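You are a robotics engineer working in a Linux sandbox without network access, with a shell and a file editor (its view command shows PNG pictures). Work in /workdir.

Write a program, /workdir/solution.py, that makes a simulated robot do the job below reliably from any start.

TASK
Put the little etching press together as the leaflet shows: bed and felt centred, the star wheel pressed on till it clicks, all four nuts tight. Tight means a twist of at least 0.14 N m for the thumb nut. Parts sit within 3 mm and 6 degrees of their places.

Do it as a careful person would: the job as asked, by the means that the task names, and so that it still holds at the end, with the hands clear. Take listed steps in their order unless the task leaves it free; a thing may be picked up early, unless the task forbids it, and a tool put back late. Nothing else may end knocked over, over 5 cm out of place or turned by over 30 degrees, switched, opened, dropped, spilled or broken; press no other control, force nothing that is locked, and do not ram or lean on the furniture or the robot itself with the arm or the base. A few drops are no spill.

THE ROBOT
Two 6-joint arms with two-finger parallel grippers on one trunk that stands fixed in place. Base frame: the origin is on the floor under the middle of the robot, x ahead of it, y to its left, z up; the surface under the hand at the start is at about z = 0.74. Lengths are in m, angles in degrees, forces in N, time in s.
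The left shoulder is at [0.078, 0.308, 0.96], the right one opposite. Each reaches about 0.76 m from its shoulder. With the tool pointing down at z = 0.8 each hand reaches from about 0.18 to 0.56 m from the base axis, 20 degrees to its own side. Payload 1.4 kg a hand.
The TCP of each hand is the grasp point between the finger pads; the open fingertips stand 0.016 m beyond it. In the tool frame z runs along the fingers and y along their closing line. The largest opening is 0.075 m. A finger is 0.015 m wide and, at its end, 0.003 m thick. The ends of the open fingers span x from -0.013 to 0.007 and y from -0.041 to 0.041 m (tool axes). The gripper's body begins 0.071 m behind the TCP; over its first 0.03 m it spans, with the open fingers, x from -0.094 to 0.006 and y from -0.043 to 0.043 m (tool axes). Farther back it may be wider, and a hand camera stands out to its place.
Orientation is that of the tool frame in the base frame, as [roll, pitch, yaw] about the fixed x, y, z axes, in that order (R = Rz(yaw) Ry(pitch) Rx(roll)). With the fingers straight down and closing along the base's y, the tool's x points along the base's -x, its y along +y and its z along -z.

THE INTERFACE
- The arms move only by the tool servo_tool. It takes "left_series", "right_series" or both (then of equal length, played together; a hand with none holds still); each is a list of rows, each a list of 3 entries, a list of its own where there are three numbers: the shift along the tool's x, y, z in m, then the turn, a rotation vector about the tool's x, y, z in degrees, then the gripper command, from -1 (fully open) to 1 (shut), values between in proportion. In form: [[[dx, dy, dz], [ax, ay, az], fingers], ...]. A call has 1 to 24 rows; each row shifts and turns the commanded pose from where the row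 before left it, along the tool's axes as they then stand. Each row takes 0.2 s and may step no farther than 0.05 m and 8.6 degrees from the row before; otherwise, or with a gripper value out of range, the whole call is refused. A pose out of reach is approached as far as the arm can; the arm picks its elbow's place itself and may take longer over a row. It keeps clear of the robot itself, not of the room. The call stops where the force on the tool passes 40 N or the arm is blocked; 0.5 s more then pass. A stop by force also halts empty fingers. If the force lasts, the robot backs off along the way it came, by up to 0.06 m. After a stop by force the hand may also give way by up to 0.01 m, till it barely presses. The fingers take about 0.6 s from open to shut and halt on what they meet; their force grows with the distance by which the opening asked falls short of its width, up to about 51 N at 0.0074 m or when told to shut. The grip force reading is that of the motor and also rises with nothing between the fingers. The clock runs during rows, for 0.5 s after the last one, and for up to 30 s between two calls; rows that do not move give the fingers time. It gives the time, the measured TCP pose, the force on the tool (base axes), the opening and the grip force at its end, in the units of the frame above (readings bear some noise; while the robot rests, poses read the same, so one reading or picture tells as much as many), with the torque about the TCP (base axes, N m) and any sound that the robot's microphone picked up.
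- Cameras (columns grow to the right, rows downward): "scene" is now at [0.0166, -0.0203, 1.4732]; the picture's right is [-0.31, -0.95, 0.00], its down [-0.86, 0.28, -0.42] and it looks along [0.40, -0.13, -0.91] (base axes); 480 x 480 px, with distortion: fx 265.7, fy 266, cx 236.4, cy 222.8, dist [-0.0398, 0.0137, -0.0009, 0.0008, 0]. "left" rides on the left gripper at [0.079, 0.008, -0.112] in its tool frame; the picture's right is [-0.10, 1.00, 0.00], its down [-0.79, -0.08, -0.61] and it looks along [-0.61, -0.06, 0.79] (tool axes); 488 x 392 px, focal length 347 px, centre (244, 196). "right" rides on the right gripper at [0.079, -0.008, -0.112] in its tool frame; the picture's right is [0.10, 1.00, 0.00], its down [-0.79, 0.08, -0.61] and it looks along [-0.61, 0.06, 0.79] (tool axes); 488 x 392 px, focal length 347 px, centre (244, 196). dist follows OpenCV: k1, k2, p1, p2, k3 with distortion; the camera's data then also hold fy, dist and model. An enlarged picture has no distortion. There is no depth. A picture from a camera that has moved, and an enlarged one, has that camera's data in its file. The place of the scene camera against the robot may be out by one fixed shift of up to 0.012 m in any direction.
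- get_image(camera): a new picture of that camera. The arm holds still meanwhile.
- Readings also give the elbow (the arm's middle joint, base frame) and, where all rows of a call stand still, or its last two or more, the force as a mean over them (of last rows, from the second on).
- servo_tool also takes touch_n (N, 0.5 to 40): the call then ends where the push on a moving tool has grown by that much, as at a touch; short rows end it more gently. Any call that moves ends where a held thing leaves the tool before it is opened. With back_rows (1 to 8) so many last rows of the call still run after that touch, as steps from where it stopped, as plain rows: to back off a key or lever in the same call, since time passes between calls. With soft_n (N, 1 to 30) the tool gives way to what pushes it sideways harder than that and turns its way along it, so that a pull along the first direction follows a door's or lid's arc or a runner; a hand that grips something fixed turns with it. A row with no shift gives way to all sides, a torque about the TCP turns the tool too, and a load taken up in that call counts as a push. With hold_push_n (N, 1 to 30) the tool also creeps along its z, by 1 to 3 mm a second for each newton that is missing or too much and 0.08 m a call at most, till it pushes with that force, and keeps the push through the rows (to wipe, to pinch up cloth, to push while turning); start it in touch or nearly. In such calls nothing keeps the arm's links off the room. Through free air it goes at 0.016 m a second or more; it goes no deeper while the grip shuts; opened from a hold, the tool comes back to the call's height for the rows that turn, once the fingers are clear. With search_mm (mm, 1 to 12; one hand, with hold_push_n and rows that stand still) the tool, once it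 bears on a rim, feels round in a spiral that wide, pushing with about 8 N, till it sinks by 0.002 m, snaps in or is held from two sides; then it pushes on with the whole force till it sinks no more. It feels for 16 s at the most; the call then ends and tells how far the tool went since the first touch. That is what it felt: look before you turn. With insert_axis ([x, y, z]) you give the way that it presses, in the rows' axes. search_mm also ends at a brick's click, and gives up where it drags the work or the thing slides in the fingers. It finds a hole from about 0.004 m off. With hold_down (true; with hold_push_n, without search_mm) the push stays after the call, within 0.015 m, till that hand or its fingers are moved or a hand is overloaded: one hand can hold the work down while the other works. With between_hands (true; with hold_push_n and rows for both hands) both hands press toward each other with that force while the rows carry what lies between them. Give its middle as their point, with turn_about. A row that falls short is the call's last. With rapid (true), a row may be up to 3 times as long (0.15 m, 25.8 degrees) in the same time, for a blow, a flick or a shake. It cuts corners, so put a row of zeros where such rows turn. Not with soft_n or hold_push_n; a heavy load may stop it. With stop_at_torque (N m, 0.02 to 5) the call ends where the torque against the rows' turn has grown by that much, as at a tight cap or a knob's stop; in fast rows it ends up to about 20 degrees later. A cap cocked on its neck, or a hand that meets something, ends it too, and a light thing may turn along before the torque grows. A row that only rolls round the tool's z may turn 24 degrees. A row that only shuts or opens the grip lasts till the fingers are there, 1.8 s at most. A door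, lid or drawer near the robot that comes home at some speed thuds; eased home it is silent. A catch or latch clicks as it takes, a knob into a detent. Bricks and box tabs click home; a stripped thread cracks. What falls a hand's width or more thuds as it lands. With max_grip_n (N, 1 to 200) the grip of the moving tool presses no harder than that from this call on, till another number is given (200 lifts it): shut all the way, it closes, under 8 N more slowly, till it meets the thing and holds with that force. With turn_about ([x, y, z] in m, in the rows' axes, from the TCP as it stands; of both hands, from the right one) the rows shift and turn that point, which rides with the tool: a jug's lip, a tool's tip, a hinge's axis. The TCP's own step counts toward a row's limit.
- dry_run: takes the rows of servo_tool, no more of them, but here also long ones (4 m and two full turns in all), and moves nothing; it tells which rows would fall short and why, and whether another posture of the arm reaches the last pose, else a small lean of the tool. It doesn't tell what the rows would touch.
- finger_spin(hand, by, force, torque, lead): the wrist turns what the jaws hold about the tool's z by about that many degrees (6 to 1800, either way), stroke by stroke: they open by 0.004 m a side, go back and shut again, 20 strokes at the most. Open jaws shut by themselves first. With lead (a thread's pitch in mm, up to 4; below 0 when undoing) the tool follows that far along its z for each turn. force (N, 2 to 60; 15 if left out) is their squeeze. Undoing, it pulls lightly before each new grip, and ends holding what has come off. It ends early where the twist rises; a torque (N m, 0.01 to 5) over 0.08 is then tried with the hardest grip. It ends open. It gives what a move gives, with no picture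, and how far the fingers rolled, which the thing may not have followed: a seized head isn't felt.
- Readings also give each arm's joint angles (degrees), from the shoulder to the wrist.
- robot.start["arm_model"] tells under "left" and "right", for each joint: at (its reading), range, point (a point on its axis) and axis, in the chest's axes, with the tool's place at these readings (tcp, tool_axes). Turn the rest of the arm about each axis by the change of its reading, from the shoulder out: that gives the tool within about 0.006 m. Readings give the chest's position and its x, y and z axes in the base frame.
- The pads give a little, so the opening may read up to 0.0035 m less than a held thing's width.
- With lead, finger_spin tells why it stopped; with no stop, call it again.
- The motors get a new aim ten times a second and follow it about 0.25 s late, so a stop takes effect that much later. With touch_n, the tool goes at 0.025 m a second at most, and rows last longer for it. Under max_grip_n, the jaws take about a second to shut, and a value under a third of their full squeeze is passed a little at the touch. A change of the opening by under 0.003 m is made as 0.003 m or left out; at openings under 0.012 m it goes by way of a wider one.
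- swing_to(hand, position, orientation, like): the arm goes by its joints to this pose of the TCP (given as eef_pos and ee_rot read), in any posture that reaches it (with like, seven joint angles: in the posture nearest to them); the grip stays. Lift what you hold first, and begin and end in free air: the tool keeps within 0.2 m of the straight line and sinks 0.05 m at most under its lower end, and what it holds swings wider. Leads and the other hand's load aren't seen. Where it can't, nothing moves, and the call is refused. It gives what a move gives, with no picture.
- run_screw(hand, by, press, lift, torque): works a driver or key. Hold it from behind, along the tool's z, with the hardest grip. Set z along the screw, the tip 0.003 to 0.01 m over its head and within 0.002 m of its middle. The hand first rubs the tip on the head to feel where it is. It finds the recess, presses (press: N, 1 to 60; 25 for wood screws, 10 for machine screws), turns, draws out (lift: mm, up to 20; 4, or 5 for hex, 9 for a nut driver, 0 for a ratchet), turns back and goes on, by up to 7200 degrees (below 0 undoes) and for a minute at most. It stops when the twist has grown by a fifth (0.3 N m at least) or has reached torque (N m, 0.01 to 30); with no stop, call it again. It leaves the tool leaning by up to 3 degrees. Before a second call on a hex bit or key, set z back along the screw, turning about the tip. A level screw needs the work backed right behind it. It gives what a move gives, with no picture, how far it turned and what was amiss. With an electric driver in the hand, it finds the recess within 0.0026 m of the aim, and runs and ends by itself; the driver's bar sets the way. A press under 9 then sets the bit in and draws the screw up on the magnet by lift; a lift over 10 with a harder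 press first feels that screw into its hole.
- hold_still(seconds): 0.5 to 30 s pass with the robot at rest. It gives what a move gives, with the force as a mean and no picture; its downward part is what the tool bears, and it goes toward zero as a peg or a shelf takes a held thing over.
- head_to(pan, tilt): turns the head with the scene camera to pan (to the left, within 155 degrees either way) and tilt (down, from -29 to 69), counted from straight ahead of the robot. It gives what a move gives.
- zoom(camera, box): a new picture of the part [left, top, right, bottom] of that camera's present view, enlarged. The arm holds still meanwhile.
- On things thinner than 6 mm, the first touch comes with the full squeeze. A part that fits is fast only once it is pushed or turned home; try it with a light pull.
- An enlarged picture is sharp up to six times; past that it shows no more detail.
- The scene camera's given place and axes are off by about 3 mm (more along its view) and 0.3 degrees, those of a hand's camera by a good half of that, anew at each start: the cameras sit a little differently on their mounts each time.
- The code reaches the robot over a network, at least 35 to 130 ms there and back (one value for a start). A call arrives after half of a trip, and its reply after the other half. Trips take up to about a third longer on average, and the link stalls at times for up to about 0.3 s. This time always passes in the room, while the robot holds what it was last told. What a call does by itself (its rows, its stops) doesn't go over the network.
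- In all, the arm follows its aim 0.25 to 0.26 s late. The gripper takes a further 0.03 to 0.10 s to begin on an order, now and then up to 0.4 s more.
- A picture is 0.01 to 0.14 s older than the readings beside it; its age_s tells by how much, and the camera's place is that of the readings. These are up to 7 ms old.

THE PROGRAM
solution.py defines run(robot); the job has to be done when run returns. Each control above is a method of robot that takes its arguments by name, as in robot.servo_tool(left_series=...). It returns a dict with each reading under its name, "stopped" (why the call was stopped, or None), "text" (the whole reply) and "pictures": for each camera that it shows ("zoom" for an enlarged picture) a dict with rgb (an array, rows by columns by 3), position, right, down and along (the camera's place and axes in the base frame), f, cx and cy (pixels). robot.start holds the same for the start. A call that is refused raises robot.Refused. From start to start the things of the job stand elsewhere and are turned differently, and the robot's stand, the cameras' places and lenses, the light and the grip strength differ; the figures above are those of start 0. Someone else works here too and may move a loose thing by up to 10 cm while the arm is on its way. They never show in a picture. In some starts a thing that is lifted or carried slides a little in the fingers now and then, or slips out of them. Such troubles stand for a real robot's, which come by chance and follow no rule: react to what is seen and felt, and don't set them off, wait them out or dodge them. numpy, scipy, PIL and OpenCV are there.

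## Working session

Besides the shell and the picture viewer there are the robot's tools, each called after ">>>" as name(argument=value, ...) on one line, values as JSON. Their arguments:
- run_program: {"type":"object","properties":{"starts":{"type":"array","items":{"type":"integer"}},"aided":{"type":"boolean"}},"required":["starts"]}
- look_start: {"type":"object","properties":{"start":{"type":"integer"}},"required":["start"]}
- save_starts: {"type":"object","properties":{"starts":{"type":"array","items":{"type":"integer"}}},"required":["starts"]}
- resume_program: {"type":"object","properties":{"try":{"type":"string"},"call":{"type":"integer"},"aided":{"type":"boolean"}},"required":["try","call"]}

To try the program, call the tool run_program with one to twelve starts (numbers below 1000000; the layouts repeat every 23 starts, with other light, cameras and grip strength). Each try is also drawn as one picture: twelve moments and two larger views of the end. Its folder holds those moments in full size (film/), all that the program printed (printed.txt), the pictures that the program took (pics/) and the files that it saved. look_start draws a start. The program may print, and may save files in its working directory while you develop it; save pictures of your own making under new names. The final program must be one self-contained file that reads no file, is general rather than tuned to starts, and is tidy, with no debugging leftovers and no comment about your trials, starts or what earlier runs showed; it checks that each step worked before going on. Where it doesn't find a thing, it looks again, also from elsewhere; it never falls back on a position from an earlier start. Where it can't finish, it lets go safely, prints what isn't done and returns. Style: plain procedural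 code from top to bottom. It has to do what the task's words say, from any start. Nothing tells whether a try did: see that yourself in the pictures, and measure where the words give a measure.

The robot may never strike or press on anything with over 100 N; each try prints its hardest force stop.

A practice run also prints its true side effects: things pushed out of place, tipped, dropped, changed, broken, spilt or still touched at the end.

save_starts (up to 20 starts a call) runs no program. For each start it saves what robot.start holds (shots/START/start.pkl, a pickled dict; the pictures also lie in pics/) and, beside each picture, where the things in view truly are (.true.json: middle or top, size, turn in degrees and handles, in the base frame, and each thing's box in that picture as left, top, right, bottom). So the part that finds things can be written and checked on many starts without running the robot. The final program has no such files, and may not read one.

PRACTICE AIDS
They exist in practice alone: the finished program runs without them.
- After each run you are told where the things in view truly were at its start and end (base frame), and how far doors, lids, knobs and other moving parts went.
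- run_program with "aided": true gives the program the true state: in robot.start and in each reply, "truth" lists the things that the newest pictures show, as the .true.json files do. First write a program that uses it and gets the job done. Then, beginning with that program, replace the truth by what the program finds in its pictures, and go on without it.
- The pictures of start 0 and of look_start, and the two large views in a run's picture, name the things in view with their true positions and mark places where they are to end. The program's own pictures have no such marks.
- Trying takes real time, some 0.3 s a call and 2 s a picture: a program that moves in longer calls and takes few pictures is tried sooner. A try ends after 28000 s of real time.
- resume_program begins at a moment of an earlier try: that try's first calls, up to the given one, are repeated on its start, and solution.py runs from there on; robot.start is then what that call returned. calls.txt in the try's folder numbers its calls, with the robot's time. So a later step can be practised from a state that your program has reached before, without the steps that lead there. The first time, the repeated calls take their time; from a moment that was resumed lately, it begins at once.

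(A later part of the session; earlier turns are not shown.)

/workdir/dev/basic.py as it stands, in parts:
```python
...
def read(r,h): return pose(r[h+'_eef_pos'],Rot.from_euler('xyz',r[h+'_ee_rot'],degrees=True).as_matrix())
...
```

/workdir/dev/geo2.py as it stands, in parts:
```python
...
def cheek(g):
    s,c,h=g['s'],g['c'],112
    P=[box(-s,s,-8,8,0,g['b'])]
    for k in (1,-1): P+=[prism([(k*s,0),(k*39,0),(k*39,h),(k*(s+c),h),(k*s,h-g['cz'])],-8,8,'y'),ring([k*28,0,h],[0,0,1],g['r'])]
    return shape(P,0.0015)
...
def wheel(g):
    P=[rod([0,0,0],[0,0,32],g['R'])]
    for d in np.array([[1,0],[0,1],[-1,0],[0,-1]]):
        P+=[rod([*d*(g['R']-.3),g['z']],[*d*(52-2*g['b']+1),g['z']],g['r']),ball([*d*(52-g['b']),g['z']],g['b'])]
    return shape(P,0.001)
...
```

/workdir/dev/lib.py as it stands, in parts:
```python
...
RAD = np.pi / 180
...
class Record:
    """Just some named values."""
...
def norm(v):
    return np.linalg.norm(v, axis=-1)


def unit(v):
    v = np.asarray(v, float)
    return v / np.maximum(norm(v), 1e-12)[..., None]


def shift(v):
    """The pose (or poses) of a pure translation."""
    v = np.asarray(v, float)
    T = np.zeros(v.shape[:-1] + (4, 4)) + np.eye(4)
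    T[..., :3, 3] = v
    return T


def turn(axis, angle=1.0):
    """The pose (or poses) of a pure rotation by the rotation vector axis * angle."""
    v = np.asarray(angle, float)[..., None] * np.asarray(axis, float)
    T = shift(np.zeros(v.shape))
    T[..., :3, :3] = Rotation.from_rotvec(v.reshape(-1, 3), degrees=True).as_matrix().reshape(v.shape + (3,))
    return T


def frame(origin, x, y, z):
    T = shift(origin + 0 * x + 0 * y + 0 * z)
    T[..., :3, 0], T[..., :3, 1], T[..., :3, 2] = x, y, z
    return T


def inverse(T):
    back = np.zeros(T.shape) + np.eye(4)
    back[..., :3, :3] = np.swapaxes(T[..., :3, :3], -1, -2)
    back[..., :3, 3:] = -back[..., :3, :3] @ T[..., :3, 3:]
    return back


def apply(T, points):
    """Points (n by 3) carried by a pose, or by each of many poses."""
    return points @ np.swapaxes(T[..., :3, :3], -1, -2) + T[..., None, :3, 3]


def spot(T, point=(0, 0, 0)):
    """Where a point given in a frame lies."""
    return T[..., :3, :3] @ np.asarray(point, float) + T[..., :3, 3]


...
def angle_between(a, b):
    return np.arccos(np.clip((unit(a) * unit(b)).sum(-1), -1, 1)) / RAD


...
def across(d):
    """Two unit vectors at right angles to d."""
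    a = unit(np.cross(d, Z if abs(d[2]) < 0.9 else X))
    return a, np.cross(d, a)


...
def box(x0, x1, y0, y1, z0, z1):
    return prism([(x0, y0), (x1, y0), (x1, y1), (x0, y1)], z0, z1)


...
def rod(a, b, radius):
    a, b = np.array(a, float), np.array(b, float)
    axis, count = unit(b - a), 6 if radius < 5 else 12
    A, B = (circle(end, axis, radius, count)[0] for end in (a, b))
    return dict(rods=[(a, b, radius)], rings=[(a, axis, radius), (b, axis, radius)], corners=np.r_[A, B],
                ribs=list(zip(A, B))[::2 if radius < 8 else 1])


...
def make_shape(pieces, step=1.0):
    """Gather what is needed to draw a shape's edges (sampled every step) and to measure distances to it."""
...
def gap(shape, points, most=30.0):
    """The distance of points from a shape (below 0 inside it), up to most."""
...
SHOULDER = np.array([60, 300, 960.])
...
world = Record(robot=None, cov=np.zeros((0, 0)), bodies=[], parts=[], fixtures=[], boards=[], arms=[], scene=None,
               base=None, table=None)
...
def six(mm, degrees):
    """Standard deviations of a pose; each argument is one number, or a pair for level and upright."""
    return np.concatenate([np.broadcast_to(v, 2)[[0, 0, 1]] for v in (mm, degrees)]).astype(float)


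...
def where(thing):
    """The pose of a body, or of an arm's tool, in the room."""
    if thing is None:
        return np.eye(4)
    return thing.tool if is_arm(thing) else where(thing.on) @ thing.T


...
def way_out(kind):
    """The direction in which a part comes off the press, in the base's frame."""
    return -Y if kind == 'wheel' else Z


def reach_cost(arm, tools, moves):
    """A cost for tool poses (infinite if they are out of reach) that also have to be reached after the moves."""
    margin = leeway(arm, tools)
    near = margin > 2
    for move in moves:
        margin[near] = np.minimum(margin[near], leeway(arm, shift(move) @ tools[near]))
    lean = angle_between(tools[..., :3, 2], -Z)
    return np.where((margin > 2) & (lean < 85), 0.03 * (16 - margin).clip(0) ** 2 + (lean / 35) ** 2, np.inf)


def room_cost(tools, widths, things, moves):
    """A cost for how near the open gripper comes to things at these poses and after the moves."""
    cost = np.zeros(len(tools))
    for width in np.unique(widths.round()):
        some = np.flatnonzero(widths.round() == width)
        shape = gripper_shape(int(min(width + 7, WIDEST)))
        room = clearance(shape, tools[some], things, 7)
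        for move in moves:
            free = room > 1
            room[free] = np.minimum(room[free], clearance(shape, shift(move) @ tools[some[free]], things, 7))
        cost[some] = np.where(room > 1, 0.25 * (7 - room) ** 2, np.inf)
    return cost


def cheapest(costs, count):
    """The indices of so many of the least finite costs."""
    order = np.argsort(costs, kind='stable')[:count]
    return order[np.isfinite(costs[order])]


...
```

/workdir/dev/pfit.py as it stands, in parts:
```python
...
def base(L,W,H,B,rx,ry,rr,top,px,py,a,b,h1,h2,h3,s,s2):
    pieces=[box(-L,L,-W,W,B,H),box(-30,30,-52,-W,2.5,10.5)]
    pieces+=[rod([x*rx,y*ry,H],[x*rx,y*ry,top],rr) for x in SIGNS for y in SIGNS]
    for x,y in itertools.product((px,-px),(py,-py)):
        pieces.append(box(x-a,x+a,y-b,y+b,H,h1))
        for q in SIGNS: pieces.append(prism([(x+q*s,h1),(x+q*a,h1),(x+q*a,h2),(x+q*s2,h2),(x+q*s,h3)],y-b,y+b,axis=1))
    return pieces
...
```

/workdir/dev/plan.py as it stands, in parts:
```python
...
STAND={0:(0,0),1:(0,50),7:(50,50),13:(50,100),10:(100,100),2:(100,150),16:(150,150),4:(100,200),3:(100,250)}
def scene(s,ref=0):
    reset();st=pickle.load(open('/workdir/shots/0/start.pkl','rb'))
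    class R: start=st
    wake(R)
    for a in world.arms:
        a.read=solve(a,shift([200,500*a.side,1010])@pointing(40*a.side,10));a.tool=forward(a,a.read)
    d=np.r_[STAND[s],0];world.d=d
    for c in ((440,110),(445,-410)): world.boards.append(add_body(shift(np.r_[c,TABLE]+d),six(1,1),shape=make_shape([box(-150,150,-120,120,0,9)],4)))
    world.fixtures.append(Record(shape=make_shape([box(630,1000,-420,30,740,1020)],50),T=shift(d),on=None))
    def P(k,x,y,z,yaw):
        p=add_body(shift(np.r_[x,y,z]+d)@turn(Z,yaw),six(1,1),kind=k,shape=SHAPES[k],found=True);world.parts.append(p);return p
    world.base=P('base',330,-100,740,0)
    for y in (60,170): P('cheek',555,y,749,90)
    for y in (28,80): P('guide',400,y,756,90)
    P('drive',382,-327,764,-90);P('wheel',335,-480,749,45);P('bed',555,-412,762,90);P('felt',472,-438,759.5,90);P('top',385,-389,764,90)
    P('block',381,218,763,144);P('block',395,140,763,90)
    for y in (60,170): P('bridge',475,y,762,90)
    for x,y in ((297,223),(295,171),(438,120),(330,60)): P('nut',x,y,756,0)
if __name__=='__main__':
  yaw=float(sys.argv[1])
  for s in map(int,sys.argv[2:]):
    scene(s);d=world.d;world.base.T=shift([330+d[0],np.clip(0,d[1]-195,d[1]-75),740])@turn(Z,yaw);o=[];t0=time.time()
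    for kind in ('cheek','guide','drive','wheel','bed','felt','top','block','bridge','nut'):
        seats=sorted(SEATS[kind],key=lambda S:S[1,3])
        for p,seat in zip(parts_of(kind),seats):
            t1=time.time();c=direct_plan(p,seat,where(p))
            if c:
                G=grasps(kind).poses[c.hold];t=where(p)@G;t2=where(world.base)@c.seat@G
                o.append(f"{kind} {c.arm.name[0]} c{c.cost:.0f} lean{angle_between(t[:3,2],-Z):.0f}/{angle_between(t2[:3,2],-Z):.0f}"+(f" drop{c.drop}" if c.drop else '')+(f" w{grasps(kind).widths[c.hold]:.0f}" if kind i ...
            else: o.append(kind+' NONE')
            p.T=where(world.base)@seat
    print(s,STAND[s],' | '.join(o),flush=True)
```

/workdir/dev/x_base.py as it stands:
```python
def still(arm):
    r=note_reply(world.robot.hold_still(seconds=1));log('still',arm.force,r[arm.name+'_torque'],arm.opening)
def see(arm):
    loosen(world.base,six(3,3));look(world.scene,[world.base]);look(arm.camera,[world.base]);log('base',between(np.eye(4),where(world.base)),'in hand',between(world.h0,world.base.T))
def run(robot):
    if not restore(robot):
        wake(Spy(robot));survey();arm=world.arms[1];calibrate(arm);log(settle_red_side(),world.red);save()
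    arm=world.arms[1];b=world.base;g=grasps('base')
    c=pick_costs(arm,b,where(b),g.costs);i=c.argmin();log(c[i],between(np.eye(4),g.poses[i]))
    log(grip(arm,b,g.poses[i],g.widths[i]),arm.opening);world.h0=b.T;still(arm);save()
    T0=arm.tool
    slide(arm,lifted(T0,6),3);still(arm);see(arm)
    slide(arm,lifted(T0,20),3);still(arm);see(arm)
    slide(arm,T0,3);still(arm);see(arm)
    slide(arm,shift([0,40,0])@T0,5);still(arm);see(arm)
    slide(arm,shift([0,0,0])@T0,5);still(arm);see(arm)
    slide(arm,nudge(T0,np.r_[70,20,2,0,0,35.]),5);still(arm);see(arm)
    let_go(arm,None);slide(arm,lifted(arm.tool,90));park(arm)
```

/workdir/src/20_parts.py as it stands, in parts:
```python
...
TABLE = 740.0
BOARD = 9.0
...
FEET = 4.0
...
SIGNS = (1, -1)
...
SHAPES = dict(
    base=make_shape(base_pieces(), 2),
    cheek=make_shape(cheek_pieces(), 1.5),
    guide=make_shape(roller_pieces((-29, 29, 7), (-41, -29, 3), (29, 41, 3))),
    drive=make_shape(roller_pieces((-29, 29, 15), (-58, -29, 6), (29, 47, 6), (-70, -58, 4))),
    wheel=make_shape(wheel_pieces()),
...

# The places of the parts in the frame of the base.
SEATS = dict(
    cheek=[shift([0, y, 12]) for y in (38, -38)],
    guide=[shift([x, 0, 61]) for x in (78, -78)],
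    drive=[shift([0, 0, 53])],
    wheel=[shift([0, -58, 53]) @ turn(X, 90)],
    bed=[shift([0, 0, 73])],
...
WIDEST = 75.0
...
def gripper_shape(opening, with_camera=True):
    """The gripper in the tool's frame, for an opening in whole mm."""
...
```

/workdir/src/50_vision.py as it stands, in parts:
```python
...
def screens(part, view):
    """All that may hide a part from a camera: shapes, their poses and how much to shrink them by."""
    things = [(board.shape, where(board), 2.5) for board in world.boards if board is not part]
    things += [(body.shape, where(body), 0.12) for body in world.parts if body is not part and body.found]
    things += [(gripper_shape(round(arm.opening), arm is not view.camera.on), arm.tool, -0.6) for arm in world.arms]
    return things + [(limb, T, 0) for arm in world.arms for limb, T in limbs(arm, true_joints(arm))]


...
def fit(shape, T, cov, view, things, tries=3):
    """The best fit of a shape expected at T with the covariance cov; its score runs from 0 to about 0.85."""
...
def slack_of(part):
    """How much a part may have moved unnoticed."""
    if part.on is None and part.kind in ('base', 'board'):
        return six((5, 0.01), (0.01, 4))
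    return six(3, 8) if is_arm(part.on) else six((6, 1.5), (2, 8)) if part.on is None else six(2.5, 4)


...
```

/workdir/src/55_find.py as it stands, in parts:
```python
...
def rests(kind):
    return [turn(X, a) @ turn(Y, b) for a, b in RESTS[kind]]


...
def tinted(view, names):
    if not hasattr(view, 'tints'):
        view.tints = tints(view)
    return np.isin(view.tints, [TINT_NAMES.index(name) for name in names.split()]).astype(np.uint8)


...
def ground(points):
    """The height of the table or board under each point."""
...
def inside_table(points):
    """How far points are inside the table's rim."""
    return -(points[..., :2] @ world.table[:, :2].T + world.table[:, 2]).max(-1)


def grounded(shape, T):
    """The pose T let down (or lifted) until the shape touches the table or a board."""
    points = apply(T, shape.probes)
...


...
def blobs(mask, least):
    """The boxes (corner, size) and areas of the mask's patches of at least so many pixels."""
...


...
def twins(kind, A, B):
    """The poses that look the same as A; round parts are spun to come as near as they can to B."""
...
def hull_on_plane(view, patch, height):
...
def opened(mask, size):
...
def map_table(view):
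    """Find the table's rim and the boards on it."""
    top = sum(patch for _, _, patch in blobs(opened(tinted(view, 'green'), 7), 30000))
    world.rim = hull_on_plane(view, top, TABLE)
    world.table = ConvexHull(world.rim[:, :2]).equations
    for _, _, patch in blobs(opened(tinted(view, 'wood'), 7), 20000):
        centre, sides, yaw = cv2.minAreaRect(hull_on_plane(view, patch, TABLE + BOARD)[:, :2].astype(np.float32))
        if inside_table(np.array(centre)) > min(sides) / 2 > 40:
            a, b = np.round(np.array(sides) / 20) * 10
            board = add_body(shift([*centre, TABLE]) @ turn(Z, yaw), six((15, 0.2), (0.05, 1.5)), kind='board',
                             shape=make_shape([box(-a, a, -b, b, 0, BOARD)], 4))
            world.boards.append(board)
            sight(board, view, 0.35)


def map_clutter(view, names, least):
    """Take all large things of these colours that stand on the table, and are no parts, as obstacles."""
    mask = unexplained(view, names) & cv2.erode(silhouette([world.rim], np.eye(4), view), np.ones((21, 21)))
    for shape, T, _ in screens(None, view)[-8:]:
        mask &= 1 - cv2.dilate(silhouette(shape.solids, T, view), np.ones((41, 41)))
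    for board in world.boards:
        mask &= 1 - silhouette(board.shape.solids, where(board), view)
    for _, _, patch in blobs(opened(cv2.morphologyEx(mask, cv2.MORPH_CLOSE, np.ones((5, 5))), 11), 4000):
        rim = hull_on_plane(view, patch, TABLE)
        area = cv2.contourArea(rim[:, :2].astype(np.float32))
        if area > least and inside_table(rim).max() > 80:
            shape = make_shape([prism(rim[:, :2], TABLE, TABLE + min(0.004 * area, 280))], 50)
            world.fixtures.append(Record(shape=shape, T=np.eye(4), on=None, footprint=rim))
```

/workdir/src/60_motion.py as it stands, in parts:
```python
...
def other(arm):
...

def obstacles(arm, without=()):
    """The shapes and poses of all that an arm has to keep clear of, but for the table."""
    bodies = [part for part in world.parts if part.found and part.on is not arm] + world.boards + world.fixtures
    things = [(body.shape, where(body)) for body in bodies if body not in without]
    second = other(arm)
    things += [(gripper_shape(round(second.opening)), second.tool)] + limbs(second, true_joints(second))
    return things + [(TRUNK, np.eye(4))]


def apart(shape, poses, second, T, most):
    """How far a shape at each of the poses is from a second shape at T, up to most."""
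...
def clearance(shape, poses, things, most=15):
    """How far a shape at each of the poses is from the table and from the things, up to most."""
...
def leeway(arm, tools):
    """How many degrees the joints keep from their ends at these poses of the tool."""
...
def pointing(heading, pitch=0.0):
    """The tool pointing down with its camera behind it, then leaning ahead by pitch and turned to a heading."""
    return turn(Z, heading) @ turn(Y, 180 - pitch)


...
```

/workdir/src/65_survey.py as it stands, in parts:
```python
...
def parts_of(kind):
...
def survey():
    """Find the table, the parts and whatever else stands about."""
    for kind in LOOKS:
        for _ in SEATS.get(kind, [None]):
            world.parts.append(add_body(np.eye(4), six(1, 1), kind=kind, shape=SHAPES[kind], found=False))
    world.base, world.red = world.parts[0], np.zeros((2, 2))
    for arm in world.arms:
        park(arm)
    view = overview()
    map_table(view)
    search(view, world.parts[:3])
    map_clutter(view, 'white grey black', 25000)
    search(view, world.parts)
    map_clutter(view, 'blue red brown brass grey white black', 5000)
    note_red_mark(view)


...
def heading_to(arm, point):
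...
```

```bash
cd /workdir && cat > src/70_grasp.py <<'E'


# ---------------------------------------------------------------- choosing grasps

# How far out from its seat a part first meets the press, and how far out it may be let go.
ENTRY = dict(cheek=139, guide=12, drive=84, bed=56, felt=46, top=39, block=20, bridge=19, nut=9, wheel=12)
DROPS = dict(drive=(0, 22, 26, 32), top=(0, 3, 6), felt=(0, 2, 4), bed=(0, 2), block=(0, 3, 6), guide=(0, 3, 6), nut=(9,))
ROLLERS = ('guide', 'top', 'drive')
SKEWS = np.array([(0, 0), (8, 0), (-8, 0), (0, 8), (0, -8), (7, 7), (7, -7), (-7, 7), (-7, -7), (16, 0), (-16, 0)])


def sites(kind):
    """Where a part may be pinched, but for its symmetries: the middle, the closing line, the width and a cost."""
    posts = [([78, 35 * s, z], X, 17, 5) for s in SIGNS for z in (50, 60)]
    if kind == 'base':
        return posts + [([0, 38, z], X, 61.5, z / 30) for z in (60, 80, 100)]
    if kind == 'frame':
        return posts + [([22.75 * s, 38, 110], X, 32.5, 4) for s in SIGNS] + \
            [([22 * s, 38, z], Y, 16, z / 25) for s in SIGNS for z in (100, 112)]
    if kind == 'cheek':
        return [([22.75, 0, z], X, 32.5, 0) for z in (104, 98)] + [([18, 0, z], Y, 16, 2) for z in (100, 60)]
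    if kind in ROLLERS:
        return [([0, y, 0], X, 14 if kind == 'guide' else 30, abs(y) / 10) for y in (0, 8, -8)[:2 + (kind == 'drive')]]
    if kind == 'wheel':
        return [([0, 0, z], unit([1, 1, 0]), 22, abs(z - 26) / 3) for z in (28, 26)]
    if kind in ('bed', 'felt'):
        half = SHAPES[kind].high
        return [([x, 0, 0], Y, 2 * half[1], x / 30) for x in (0, 50, 56, 62, 75, 88) if x < half[0] - 7]
    if kind == 'bridge':
        return [([x, 0, z], Y, 16, x / 8 + z / 2) for x in (0, 12) for z in (0, 2)] + [([0, y, 0], Z, 10, 1) for y in (0, 4)]
    if kind == 'block':
        return [([x, 0, z], Y, 23, x / 4 + abs(z - 6) / 6) for x in (0, 4) for z in (9, 5, 0)] + \
            [([0, y, z], X, 20, 2) for y in (0, 9) for z in (10, 5, 0)] + [([0, 0, 0], Z, 28, 1)]
    return [([0, 0, z], turn(Z, 15)[:3, 0], 23.2, abs(z - 2) / 3) for z in (2, 4)]


@functools.cache
def grasps(kind):
    """The poses of the tool in a part's frame with which it can be held, with their depths, widths and costs."""
    found = []
    for centre, axis, width, cost in sites(kind):
        a = across(axis)[0]
        around = frame(np.array(centre, float), a, axis, np.cross(a, axis)) @ turn(Y, np.arange(0, 360, 10))
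        around = np.concatenate([around, around @ turn(Z, 180)])
        around = around[around[:, 2, 2] < 0] if kind in ROLLERS else around
        for depth, shallowness in ((15, 6), (12, 1.2), (8, 0), (2, 0.2)):
            tools = around @ shift([0.4 * (16 - depth) - 1, 0, -depth])
            free = apart(gripper_shape(round(width + 6)), tools, SHAPES.get(kind, SHAPES['base']), np.eye(4), 3) > 1.8
            found += [(tool, depth, width, cost + shallowness) for tool in tools[free]]
    return Record(**dict(zip(('poses', 'depths', 'widths', 'costs'), map(np.array, zip(*found)))))


def symmetries(kind, fine=False):
    """All turns of a part that leave it as it is; with fine, all after which it sits in its seat just as well."""
    if kind in ROLLERS:
        spins = turn(Y, np.arange(0, 360, 10))
        return spins if kind == 'drive' else np.concatenate([spins, turn(Z, 180) @ spins])
    if kind == 'nut' or kind == 'wheel' and fine:
        return turn(Z, np.arange(0, 360, 15 if fine else 30))
    return twins(kind, np.eye(4), None)


def way_out(kind):
    """The direction in which a part comes off the press, in the base's frame."""
    return -Y if kind == 'wheel' else Z


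def reach_cost(arm, tools, moves=()):
    """A cost for tool poses (infinite if they are out of reach) that also have to be reached after the moves."""
    lean = angle_between(tools[..., :3, 2], -Z)
    margin = np.zeros(lean.shape)
    near = lean < 80
    for move in [0 * Z, *moves]:
        if near.any():
            now = leeway(arm, shift(np.broadcast_to(move, lean.shape + (3,))[near]) @ tools[near])
            margin[near] = np.where(margin[near] > 0, np.minimum(margin[near], now), now)
            near = margin > 2
    return np.where(near, 0.03 * (16 - margin).clip(0) ** 2 + (lean / 35) ** 2, np.inf)


def room_cost(tools, widths, things, moves):
    """A cost for how near the open gripper comes to things at these poses and after the moves."""
    cost = np.zeros(len(tools))
    for width in np.unique(widths.round()):
        some = np.flatnonzero(widths.round() == width)
        shape = gripper_shape(int(min(width + 7, WIDEST)))
        room = clearance(shape, tools[some], things, 7)
        for move in moves:
            free = room > 1
            room[free] = np.minimum(room[free], clearance(shape, shift(move) @ tools[some[free]], things, 7))
        cost[some] = np.where(room > 1, 0.25 * (7 - room) ** 2, np.inf)
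    return cost


def ground_cost(tools, widths):
    """A cost for how near the fingertips come to the table or a board."""
    offsets = [spot(tools, [x, 0, 16]) + s * (widths[..., None] / 2 + 5) * tools[..., :3, 1] for x in (-5, 7) for s in SIGNS]
    room = np.min([tips[..., 2] - ground(tips) for tips in offsets], axis=0)
    return np.where(room > 0.8, 0.25 * (7 - room).clip(0) ** 2, np.inf)


def cheapest(costs, count):
    """The indices of so many of the least finite costs."""
    order = np.argsort(costs, axis=None, kind='stable')[:count]
    return order[np.isfinite(costs.flat[order])]


def grasp_set(part):
    mounted = part is world.base and all(cheek.on is part for cheek in parts_of('cheek'))
    return grasps('frame' if mounted else part.kind)


def picks(arm, part, T, costs, enough=12):
    """The best ways to take a part that lies at T, with these costs for its grasps; skewed ones if need be."""
    options, things, found = grasp_set(part), obstacles(arm, [part]), []
    usable = np.flatnonzero(np.isfinite(costs))
    pivots = shift(options.depths[usable, None] * Z)
    for skews in (SKEWS[:1], SKEWS[1:] if part.kind not in ROLLERS + ('base', 'cheek') else SKEWS[:0]):
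        if not len(usable) or not len(skews) or found and min(pick.own for pick in found) < 9:
            break
        square = symmetries(part.kind)[:, None] @ options.poses[usable]
        holds = square @ pivots @ turn(np.c_[skews[:, 0], 0 * skews[:, 0], skews[:, 1]])[:, None, None] @ inverse(pivots)
        skew, _, which = np.indices(holds.shape[:3]).reshape(3, -1)
        holds, square = holds.reshape(-1, 4, 4), np.broadcast_to(square, holds.shape).reshape(-1, 4, 4)
        widths = options.widths[usable[which]] + norm(skews[skew]) / 2
        own = reach_cost(arm, T @ holds, [30 * Z]) + norm(skews[skew]) / 3
        rough = own + costs[usable[which]] + ground_cost(T @ holds, widths)
        count = len(found)
        for batch in np.array_split(cheapest(rough, 1200), 12):
            room = room_cost(T @ holds[batch], widths[batch], things, [15 * Z, 35 * Z])
            for i, extra in zip(batch, room):
                if extra < np.inf and apart(gripper_shape(round(widths[i] + 6)), shift(np.arange(0, 91, 6)[:, None] * Z)
                                            @ T @ holds[i], part.shape, T, 3).min() > 0.8:
                    found.append(Record(cost=own[i] + costs[usable[which[i]]] + extra, own=own[i] + extra, arm=arm,
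                                        index=usable[which[i]], hold=holds[i], square=square[i], span=widths[i],
                                        width=options.widths[usable[which[i]]]))
            if len(found) >= count + enough:
                break
    return sorted(found, key=lambda pick: pick.cost)


def entry_cost(kind, tools, widths, things, out):
    """The costs of the room that the gripper has on its way to these poses at a seat, and the heights to let go at."""
    costs, drops = np.full(len(tools), np.inf), np.zeros(len(tools))
    todo = np.arange(len(tools))
    for drop in DROPS.get(kind, [0]):
        moves = [(ENTRY[kind] + 15 - drop) * share * out for share in (0.3, 0.65, 1)]
        cost = room_cost(shift(drop * out) @ tools[todo], widths[todo], things, moves) + drop / 3
        better = cost < costs[todo]
        costs[todo[better]], drops[todo[better]] = cost[better], drop
        todo = todo[costs[todo] > drop / 3 + 2]
    return costs, drops


@functools.cache
def ways(kind, number):
    """The poses of the tool in the base's frame that bring a part to a seat, with their grasps and costs."""
    B, options = shift((TABLE + FEET) * Z), grasps(kind)
    order = list(SEATS)
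    things = [(SHAPES['base'], B), (make_shape([box(-400, 400, -400, 400, 0, BOARD + 6)], 400), shift(TABLE * Z))]
    things += [(SWEPT_WHEEL if other_kind == 'wheel' else SHAPES[other_kind], B @ seat)
               for other_kind in order[:order.index(kind) + 1] for i, seat in enumerate(SEATS[other_kind])
               if (other_kind, i) != (kind, number)]
    tools = (SEATS[kind][number] @ symmetries(kind, True))[:, None] @ options.poses
    steep = tools[..., 2, 2] < -dict(nut=0.999, wheel=0.4).get(kind, 0.55)
    tools, index = tools[steep], np.nonzero(steep)[1]
    costs = entry_cost(kind, B @ tools, options.widths[index], things, way_out(kind))[0]
    good = np.isfinite(costs)
    return Record(tools=tools[good], index=index[good], costs=costs[good])


def spin_cost(arm, places):
    """A cost for turning a nut with the tool at these places, which takes the wrist through its shortest reach."""
    heading = heading_to(arm, places)
    return np.max([reach_cost(arm, shift(places) @ pointing(heading, 3) @ turn(Z, roll), [8 * Z]) for roll in (0, 60)], axis=0)


def work_cost(arm, kind, B, tools):
    """A cost for reaching these poses of the tool at a seat, with the base at B."""
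    out = (B[..., :3, :3] @ way_out(kind)) * (ENTRY[kind] + 12)
    cost = reach_cost(arm, B @ tools, [out])
    return cost + spin_cost(arm, spot(B @ tools) + 9 * Z) if kind == 'nut' else cost


def seat_costs(arm, kind, number, B):
    """For each grasp, the cost of taking a part to a seat with it."""
    way, costs = ways(kind, number), np.full(len(grasps(kind).costs), np.inf)
    np.minimum.at(costs, way.index, way.costs + work_cost(arm, kind, B, way.tools))
    return costs + grasps(kind).costs + (brace_costs(other(arm), B).min() if kind == 'wheel' else 0)


def seat_plan(arm, part, number, hold, width):
    """The best turn in its seat for a part that is held so, and the height to let go at; or None."""
    B, seats = where(world.base), SEATS[part.kind][number] @ symmetries(part.kind, True)
    costs = work_cost(arm, part.kind, B, seats @ hold)
    near = cheapest(costs, 40)
    room, drops = entry_cost(part.kind, B @ seats[near] @ hold, np.full(len(near), width), obstacles(arm, [part]),
                             B[:3, :3] @ way_out(part.kind))
    for i in cheapest(costs[near] + room, 1):
        return Record(seat=seats[near[i]], drop=drops[i], cost=costs[near[i]] + room[i])


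def direct_picks(part, number, T):
    """The ways to take a part from the pose T straight to a seat, the best first."""
    found = [pick for arm in world.arms for pick in picks(arm, part, T, seat_costs(arm, part.kind, number, where(world.base)))]
    return sorted(found, key=lambda pick: pick.cost)


# With the fingers a little open, the second hand holds the press down by the cheek next to the wheel.
BRACE_OPENING = 22


@functools.cache
def braces():
    """The poses of the tool, in the base's frame, that hold the press down, and how far they lean."""
    leans = np.array([0, 10, 20, 30] * 2)
    return shift([0, -38, 124]) @ turn(X, -leans) @ pointing(np.repeat([0, 180], 4) + 90) @ shift([-1, 0, -16]), leans


def brace_costs(arm, B):
    tools, leans = braces()
    return reach_cost(arm, B[..., None, :, :] @ tools, [40 * Z]) + leans / 15
E
cat > src/72_stance.py <<'E'


# ---------------------------------------------------------------- choosing where the base stands and where to put things down

def stands_safely(poses, margin):
    return inside_table(apply(poses, np.array([[x, y, 0] for x in (98, -98) for y in (46, -46)]))).min(-1) > margin


def base_room(poses, things, wheel):
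    """The clearance of the base at these poses, with its wheel if asked, from the things."""
    room = np.full(len(poses), 20.0)
    for shape, T in things:
        room = np.minimum(room, apart(FOOTPRINTS[wheel], poses, shape, T, 20))
    return room


def stances():
    """Poses for the base on the bare table: for each heading and side, the nearest that is safe and two behind it."""
    centre, fixed = spot(where(world.base)), [(body.shape, body.T) for body in world.boards + world.fixtures]
    found = []
    for yaw in range(0, 360, 15):
        for y in np.arange(-180, 181, 20) + centre[1].round(-1):
            row = shift([[x, y, TABLE + FEET] for x in range(260, 620, 6)]) @ turn(Z, yaw)
            found += list(row[stands_safely(row, 7)][:11:5])
    found = np.array(found)
    return found[base_room(found, fixed, False) > 8]


def stance_costs(kind, number, poses):
    """The cost of bringing a loose part of a kind to a seat, for each of these poses of the base."""
    options, way = grasps(kind), ways(kind, number)
    best = np.full(len(poses), np.inf)
    for arm in world.arms:
        lying_at = [where(part) for part in parts_of(kind) if part.found and not part.seated]
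        takes = [reach_cost(arm, (T @ symmetries(kind))[:, None] @ options.poses, [30 * Z]).min(0) for T in lying_at]
        regrasp = dict(cheek=25, wheel=14, drive=14, top=14).get(kind, 8)
        costs = way.costs + (options.costs + np.mean(np.minimum(takes or [np.zeros(len(options.costs))], regrasp), axis=0))[way.index]
        order = cheapest(costs, len(costs))
        some = order[np.unique((way.tools[order, :3, :3] * 3).round().reshape(-1, 9), axis=0, return_index=True)[1]]
        total = (costs[some] + work_cost(arm, kind, poses[:, None], way.tools[some])).min(1)
        best = np.minimum(best, total + (brace_costs(other(arm), poses).min(1) if kind == 'wheel' else 0))
    if list(SEATS).index(kind) >= list(SEATS).index('wheel'):
        best[base_room(poses, [(body.shape, body.T) for body in world.boards + world.fixtures], True) < 6] = np.inf
    return best.clip(max=200) + (45 - inside_table(spot(poses, spot(SEATS[kind][number]))).clip(max=45)) / 20


def open_seats(kind):
    return [number for number in range(len(SEATS[kind])) if number not in [part.number for part in parts_of(kind) if part.seated]]


def next_step(kind):
    """Plan where the base stands for all that is left; return the seats to fill now, or else the pose to move it to."""
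    here = where(world.base)
    poses = np.concatenate([[here], world.stances])
    turned = np.abs(np.angle((poses[:, 0, 0] + 1j * poses[:, 1, 0])[:, None] / (poses[:, 0, 0] + 1j * poses[:, 1, 0]))) / RAD
    moving = 8 + turned / 15 + norm(spot(poses)[:, None] - spot(poses)) / 60
    moving[:, 0] = np.inf
    np.fill_diagonal(moving, 0)
    to_go = np.zeros(len(poses))
    for later in list(SEATS)[list(SEATS).index(kind):][::-1]:
        numbers = open_seats(later)
        for number in numbers:
            if (later, number) not in world.stance_costs:
                world.stance_costs[later, number] = stance_costs(later, number, world.stances)
        costs = np.array([np.r_[stance_costs(later, number, here[None]), world.stance_costs[later, number]] for number in numbers])
        effort = moving * (1 if later == 'cheek' else 1.6)
        totals = np.minimum(costs[:, :, None], costs[:, None]).sum(0) + effort + to_go
        to_go = (effort + totals.min(1)).min(1)
    first = (effort[0] + totals.min(1)).argmin()
    if first:
        return [], poses[first]
    second = totals[0].argmin()
    now = [number for i in np.argsort(-costs[:, 0]) for number in [numbers[i]] if costs[i, 0] <= costs[i, second]]
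    return now, poses[second]


def free_places(part, shunned):
    """Poses in which a part can be put down on open, level ground, clear of the shunned shapes too."""
    things = [(body.shape, where(body)) for body in world.parts + world.fixtures if body is not part and body.found] + shunned
    spots = np.array(list(itertools.product(range(240, 600, 12), range(-620, 621, 12), [TABLE + BOARD + 3])), float)
    reach = np.min([norm((spots - SHOULDER * [1, side, 1])[:, :2]) for side in SIGNS], axis=0)
    spots = spots[(reach > 230) & (reach < 500) & (inside_table(spots) > 40)]
    room = np.min([gap(shape, apply(inverse(T), spots), 90) for shape, T in things], axis=0)
    yaws = turn(Z, np.arange(0, 360, 30) if part.kind != 'nut' else [0])
    ways_to_lie = [(rest, yaws if rest[2, 2] ** 2 > 0.9 else turn(Z, np.arange(0, 360, 30))) for rest in rests(part.kind)]
    turns = np.concatenate([spins @ rest for rest, spins in ways_to_lie[:dict(nut=3, block=4, bridge=2).get(part.kind, 1)]])
    turns = turns @ shift(-(part.shape.low + part.shape.high) / 2)
    found, spacing = [], np.full(len(spots), np.inf)
    for i in np.argsort(-room.clip(max=70) - inside_table(spots).clip(max=70) / 3):
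        if room[i] > 30 and spacing[i] > 40 and len(found) < 40:
            poses = grounded(part.shape, shift(spots[i]) @ turns)
            rim = apply(poses, part.shape.corners * 1.1 + 4 * np.sign(part.shape.corners))
            level = (np.ptp(ground(rim), axis=1) == 0) & (inside_table(rim).min(1) > 15)
            if level.any():
                poses = poses[level]
                found.append(poses[np.min([apart(part.shape, poses, shape, T, 20) for shape, T in things], axis=0) > 16])
                spacing = np.minimum(spacing, norm(spots - spots[i]))
    return np.concatenate(found + [np.zeros((0, 4, 4))])


def lying_costs(arm, kind, places, index):
    """The costs of reaching the grasps with these indices on a part at each of the places."""
    options = grasps(kind)
    tools = places[:, None, None] @ symmetries(kind)[:, None] @ options.poses[index]
    return (reach_cost(arm, tools, [30 * Z]) + ground_cost(tools, options.widths[index])).min(1)


def onward_costs(part, places, B):
    """The cost of getting a part from each of the places to a seat, with the base at B."""
    best = 40 + angle_between(places[:, :3, 2], Z) / 5 * (part.kind not in ROLLERS)
    for arm in world.arms:
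        costs = np.min([seat_costs(arm, part.kind, number, B) for number in open_seats(part.kind)], axis=0)
        index = cheapest(costs, 25)
        if len(index):
            best = np.minimum(best, (costs[index] + lying_costs(arm, part.kind, places, index)).min(1))
    return best


def place_plan(arm, part, hold, width, places, onward):
    """The best of the places to put down a part that is held so (with a cost); or None."""
    poses = (places[:, None] @ symmetries(part.kind)).reshape(-1, 4, 4)
    costs = np.repeat(onward, len(poses) // len(places)) + reach_cost(arm, poses @ hold, [30 * Z])
    near = cheapest(costs + ground_cost(poses @ hold, np.array(width)), 60)
    total = costs[near] + room_cost(poses[near] @ hold, np.full(len(near), width), obstacles(arm, [part]), [30 * Z])
    for i in cheapest(total, 1):
        return Record(T=poses[near[i]], cost=total[i])


def detour_picks(part, places, onward):
    """The ways to take a part to one of the places, the best first."""
    options, found = grasps(part.kind), []
    for arm in world.arms:
        near = reach_cost(arm, (where(part) @ symmetries(part.kind))[:, None] @ options.poses).min(0)
        index = cheapest(np.minimum(near, 30) + options.costs, 4000 // len(symmetries(part.kind)))
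        costs = np.full(len(options.costs), np.inf)
        for some in np.array_split(cheapest(onward + np.arange(len(onward)) % 7 / 7, 150), 10):
            totals = onward[some, None] + lying_costs(arm, part.kind, places[some], index)
            costs[index] = np.minimum(costs[index], totals.min(0, initial=np.inf))
        found += picks(arm, part, where(part), costs + options.costs)
    return sorted(found, key=lambda pick: pick.cost)
E
python3 - <<'E'
p='src/20_parts.py';s=open(p).read()
s=s.replace("""# The places of the parts""","""SWEPT_WHEEL = make_shape([rod([0, 0, 0], [0, 0, 32], 11), rod([0, 0, 10], [0, 0, 22], 53)], 20)
PLATE = [box(-105, 105, -52, 52, -3, 70), box(-42, 42, -52, 52, 0, 156)]
FOOTPRINTS = [make_shape(PLATE, 50), make_shape(PLATE + [box(-22, 22, -82, -52, 1, 105), box(-53, 53, -90, -52, 12, 95)], 50)]

# The places of the parts""")
open(p,'w').write(s)
p='src/60_motion.py';s=open(p).read()
s=s.replace("""if part.found and part.on is not arm] +""","""if part.found and part not in carried(arm)] +""")
s=s.replace('''def obstacles(arm''','''def carried(arm):
    """The part in a hand, with all that is mounted on it."""
    return [part for part in world.parts if arm.load and arm.load in (part, part.on)]


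def obstacles(arm''')
s=s.replace("return turn(Z, heading) @ turn(Y, 180 - pitch)","return turn(Z, heading) @ turn(Y, 180 - np.asarray(pitch))")
open(p,'w').write(s)
p='src/65_survey.py';s=open(p).read()
s=s.replace("shape=SHAPES[kind], found=False))","shape=SHAPES[kind], found=False,\n                                        seated=False, number=None))")
open(p,'w').write(s)
p='src/55_find.py';s=open(p).read()
old=s[s.index("    for _, _, patch in blobs(opened(tinted(view, 'wood'), 7), 20000):"):s.index("def map_clutter")]
new='''    world.boards = []
    for _, _, patch in blobs(opened(tinted(view, 'wood'), 7), 20000):
        centre, sides, yaw = cv2.minAreaRect(hull_on_plane(view, patch, TABLE + BOARD)[:, :2].astype(np.float32))
        if inside_table(np.array(centre)) > min(sides) / 2 > 40:
            T, tries = shift([*centre, TABLE]) @ turn(Z, yaw), []
            for a, b in np.round(np.array(sides) / 10) * 5 + list(itertools.product((0, -5, 5), repeat=2)):
                shape = make_shape([box(-a, a, -b, b, 0, BOARD)], 4)
                found = fit(shape, T, np.diag(six((4, 1), (0.05, 1)) ** 2), view, screens(None, view))
                tries.append((found.score, Record(shape=shape, T=found.T if found.score > 0.35 else T, on=None)))
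            board = max(tries, key=lambda pair: pair[0])[1]
            board.T = shift([*spot(board.T)[:2], TABLE]) @ turn(Z, np.arctan2(board.T[1, 0], board.T[0, 0]) / RAD)
            world.boards.append(board)


'''
s=s.replace(old,new).replace("T=np.eye(4), on=None, footprint=rim)","T=np.eye(4), on=None, found=True, footprint=rim)");open(p,'w').write(s)
p='src/50_vision.py';s=open(p).read()
s=s.replace("if part.on is None and part.kind in ('base', 'board'):","if part.on is None and part is world.base:").replace(" for board in world.boards if board is not part]"," for board in world.boards]")
open(p,'w').write(s)
p='dev/plan.py';s=open(p).read()
s=s[:s.index("if __name__")].replace("found=True);","found=True,seated=False,number=None);").replace("T=shift(d),on=None)","T=shift(d),on=None,found=True)").replace("P('base',330,-100,740,0)","P('base',450,-150,744,yaw)").replace("def scene(s,ref=0)","def scene(s,yaw=0)").replace("P('bed',555,-412,762,90);P('felt',472,-438","P('bed',552,-415,762,90);P('felt',470,-445")
s=s.replace("    def P(k","    world.rim=np.array([[245,-900,740],[245,700,740],[1000,700,740],[1000,-900,740.]])+d;world.table=ConvexHull(world.rim[:,:2]).equations\n    def P(k")
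s+='''if __name__=='__main__':
  for k in SEATS:
    t0=time.time();n=len(grasps(k).costs);print(k,n,[len(ways(k,i).costs) for i in range(len(SEATS[k]))],np.round(ways(k,0).costs.min(),1),round(time.time()-t0),end='; ',flush=True)
  print()
  for a in sys.argv[1:]:
    s,yaw=map(int,a.split(':'));scene(s,yaw);t0=time.time();world.stances=stances();world.stance_costs={};o=[f'{len(world.stances)}']
    for kind in SEATS:
      while open_seats(kind):
        now,B=next_step(kind)
        if not now: world.base.T=B;o.append(f"MOVE({B[0,3]:.0f},{B[1,3]:.0f},{np.arctan2(B[1,0],B[0,0])/RAD:.0f}) {time.time()-t0:.0f}s");continue
        n=now[0];p=[p for p in parts_of(kind) if not p.seated][0]
        c=direct_picks(p,n,where(p))
        if c: c=c[0];q=seat_plan(c.arm,p,n,c.square,c.width);o.append(f"{kind} {c.arm.name[0]}{c.cost:.0f}"+(f" d{q.drop:.0f}" if q and q.drop else '' if q else ' NOSEAT'))
        else:
            pl=free_places(p,[]);ow=onward_costs(p,pl,where(world.base));c=detour_picks(p,pl,ow) if len(pl) else [];o.append(f"{kind} VIA({len(pl)}) "+(f"{c[0].arm.name[0]}{c[0].cost:.0f}" if c else 'NONE'))
        p.T=SEATS[kind][n];p.on=world.base;p.seated=True;p.number=n
    print(s,STAND[s],' | '.join(o),f'{time.time()-t0:.0f}s',flush=True)
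'''
open(p,'w').write(s)
E
python3 build.py dev/x_base.py; cd dev; (OMP_NUM_THREADS=1 timeout 560 python3 plan.py 0:-4 10:-102 > /tmp/p1.txt 2>&1 &  OMP_NUM_THREADS=1 timeout 560 python3 plan.py 2:54 16:7 > /tmp/p2.txt 2>&1; wait); cat /tmp/p1.txt /tmp/p2.txt
```

```text
2027 lines
cheek 688 [426, 426] 0.0 1; guide 288 [1306, 1306] 0.0 8; drive 416 [16] 14.7 2; wheel 144 [514] 0.0 1; bed 1250 [396] 0.0 2; felt 952 [348] 2.3 2; top 288 [302] 0.2 3; block 3744 [1102, 1102] 0.0 5; bridge 1728 [226, 226] 0.2 1; nut 576 [384, 384, 384, 384] 3.0 1; 
0 (0, 0) 192 | MOVE(356,-90,0) 1s | cheek l3 | cheek l1 | guide l5 | guide r9 | drive r19 d32 | wheel r6 | bed r3 | felt r10 | top r3 d3 | block l3 d3 | block l2 | bridge l9 | bridge l8 | nut r18 d9 | nut r6 d9 | nut r14 d9 | nut r5 d9 7s
cheek 688 [426, 426] 0.0 1; guide 288 [1306, 1306] 0.0 7; drive 416 [16] 14.7 3; wheel 144 [514] 0.0 1; bed 1250 [396] 0.0 2; felt 952 [348] 2.3 2; top 288 [302] 0.2 3; block 3744 [1102, 1102] 0.0 5; bridge 1728 [226, 226] 0.2 1; nut 576 [384, 384, 384, 384] 3.0 2; 
2 (100, 150) 192 | cheek l3 | MOVE(422,0,-75) 2s | cheek l3 | guide l18 | guide l5 | drive r19 d32 | wheel r9 | bed VIA(84) NONE | felt r12 | top r3 d3 | block l2 d3 | block l2 | bridge l10 | bridge l11 | nut VIA(538) l8 | nut l6 d9 | MOVE(422,0,75) 10s | nut l11 d9 | nut l6 d9 10s
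16 (150, 150) 192 | MOVE(512,20,30) 1s | cheek l14 | cheek l4 | guide l15 | guide l8 | drive r19 d32 | wheel r11 | bed VIA(18) NONE | felt VIA(72) r63 | top r4 d3 | MOVE(452,0,90) 6s | block l4 d3 | block l2 | bridge l15 | bridge l17 | nut VIA(494) l12 | nut l10 d9 | MOVE(452,0,-90) 10s | nut VIA(485) l13 | nut l10 d9 12s
```

```bash
cd /workdir/dev && (OMP_NUM_THREADS=1 timeout 120 python3 -X faulthandler -c "
import faulthandler;faulthandler.dump_traceback_later(60,exit=True)
import sys;sys.argv=['plan.py','10:-102'];exec(open('plan.py').read())" 2>&1 | tail -8 | cut -c1-400)
```

```text
cheek 688 [426, 426] 0.0 1; guide 288 [1306, 1306] 0.0 7; drive 416 [16] 14.7 2; wheel 144 [514] 0.0 1; bed 1250 [396] 0.0 2; felt 952 [348] 2.3 2; top 288 [302] 0.2 2; block 3744 [1102, 1102] 0.0 5; bridge 1728 [226, 226] 0.2 1; nut 576 [384, 384, 384, 384] 3.0 1; Timeout (0:01:00)!
Thread 0x00007f7b5c337780 (most recent call first):
  File "/workdir/dev/lib.py", line 1725 in stance_costs
  File "/workdir/dev/lib.py", line 1751 in next_step
  File "<string>", line 32 in <module>
  File "<string>", line 3 in <module>
```

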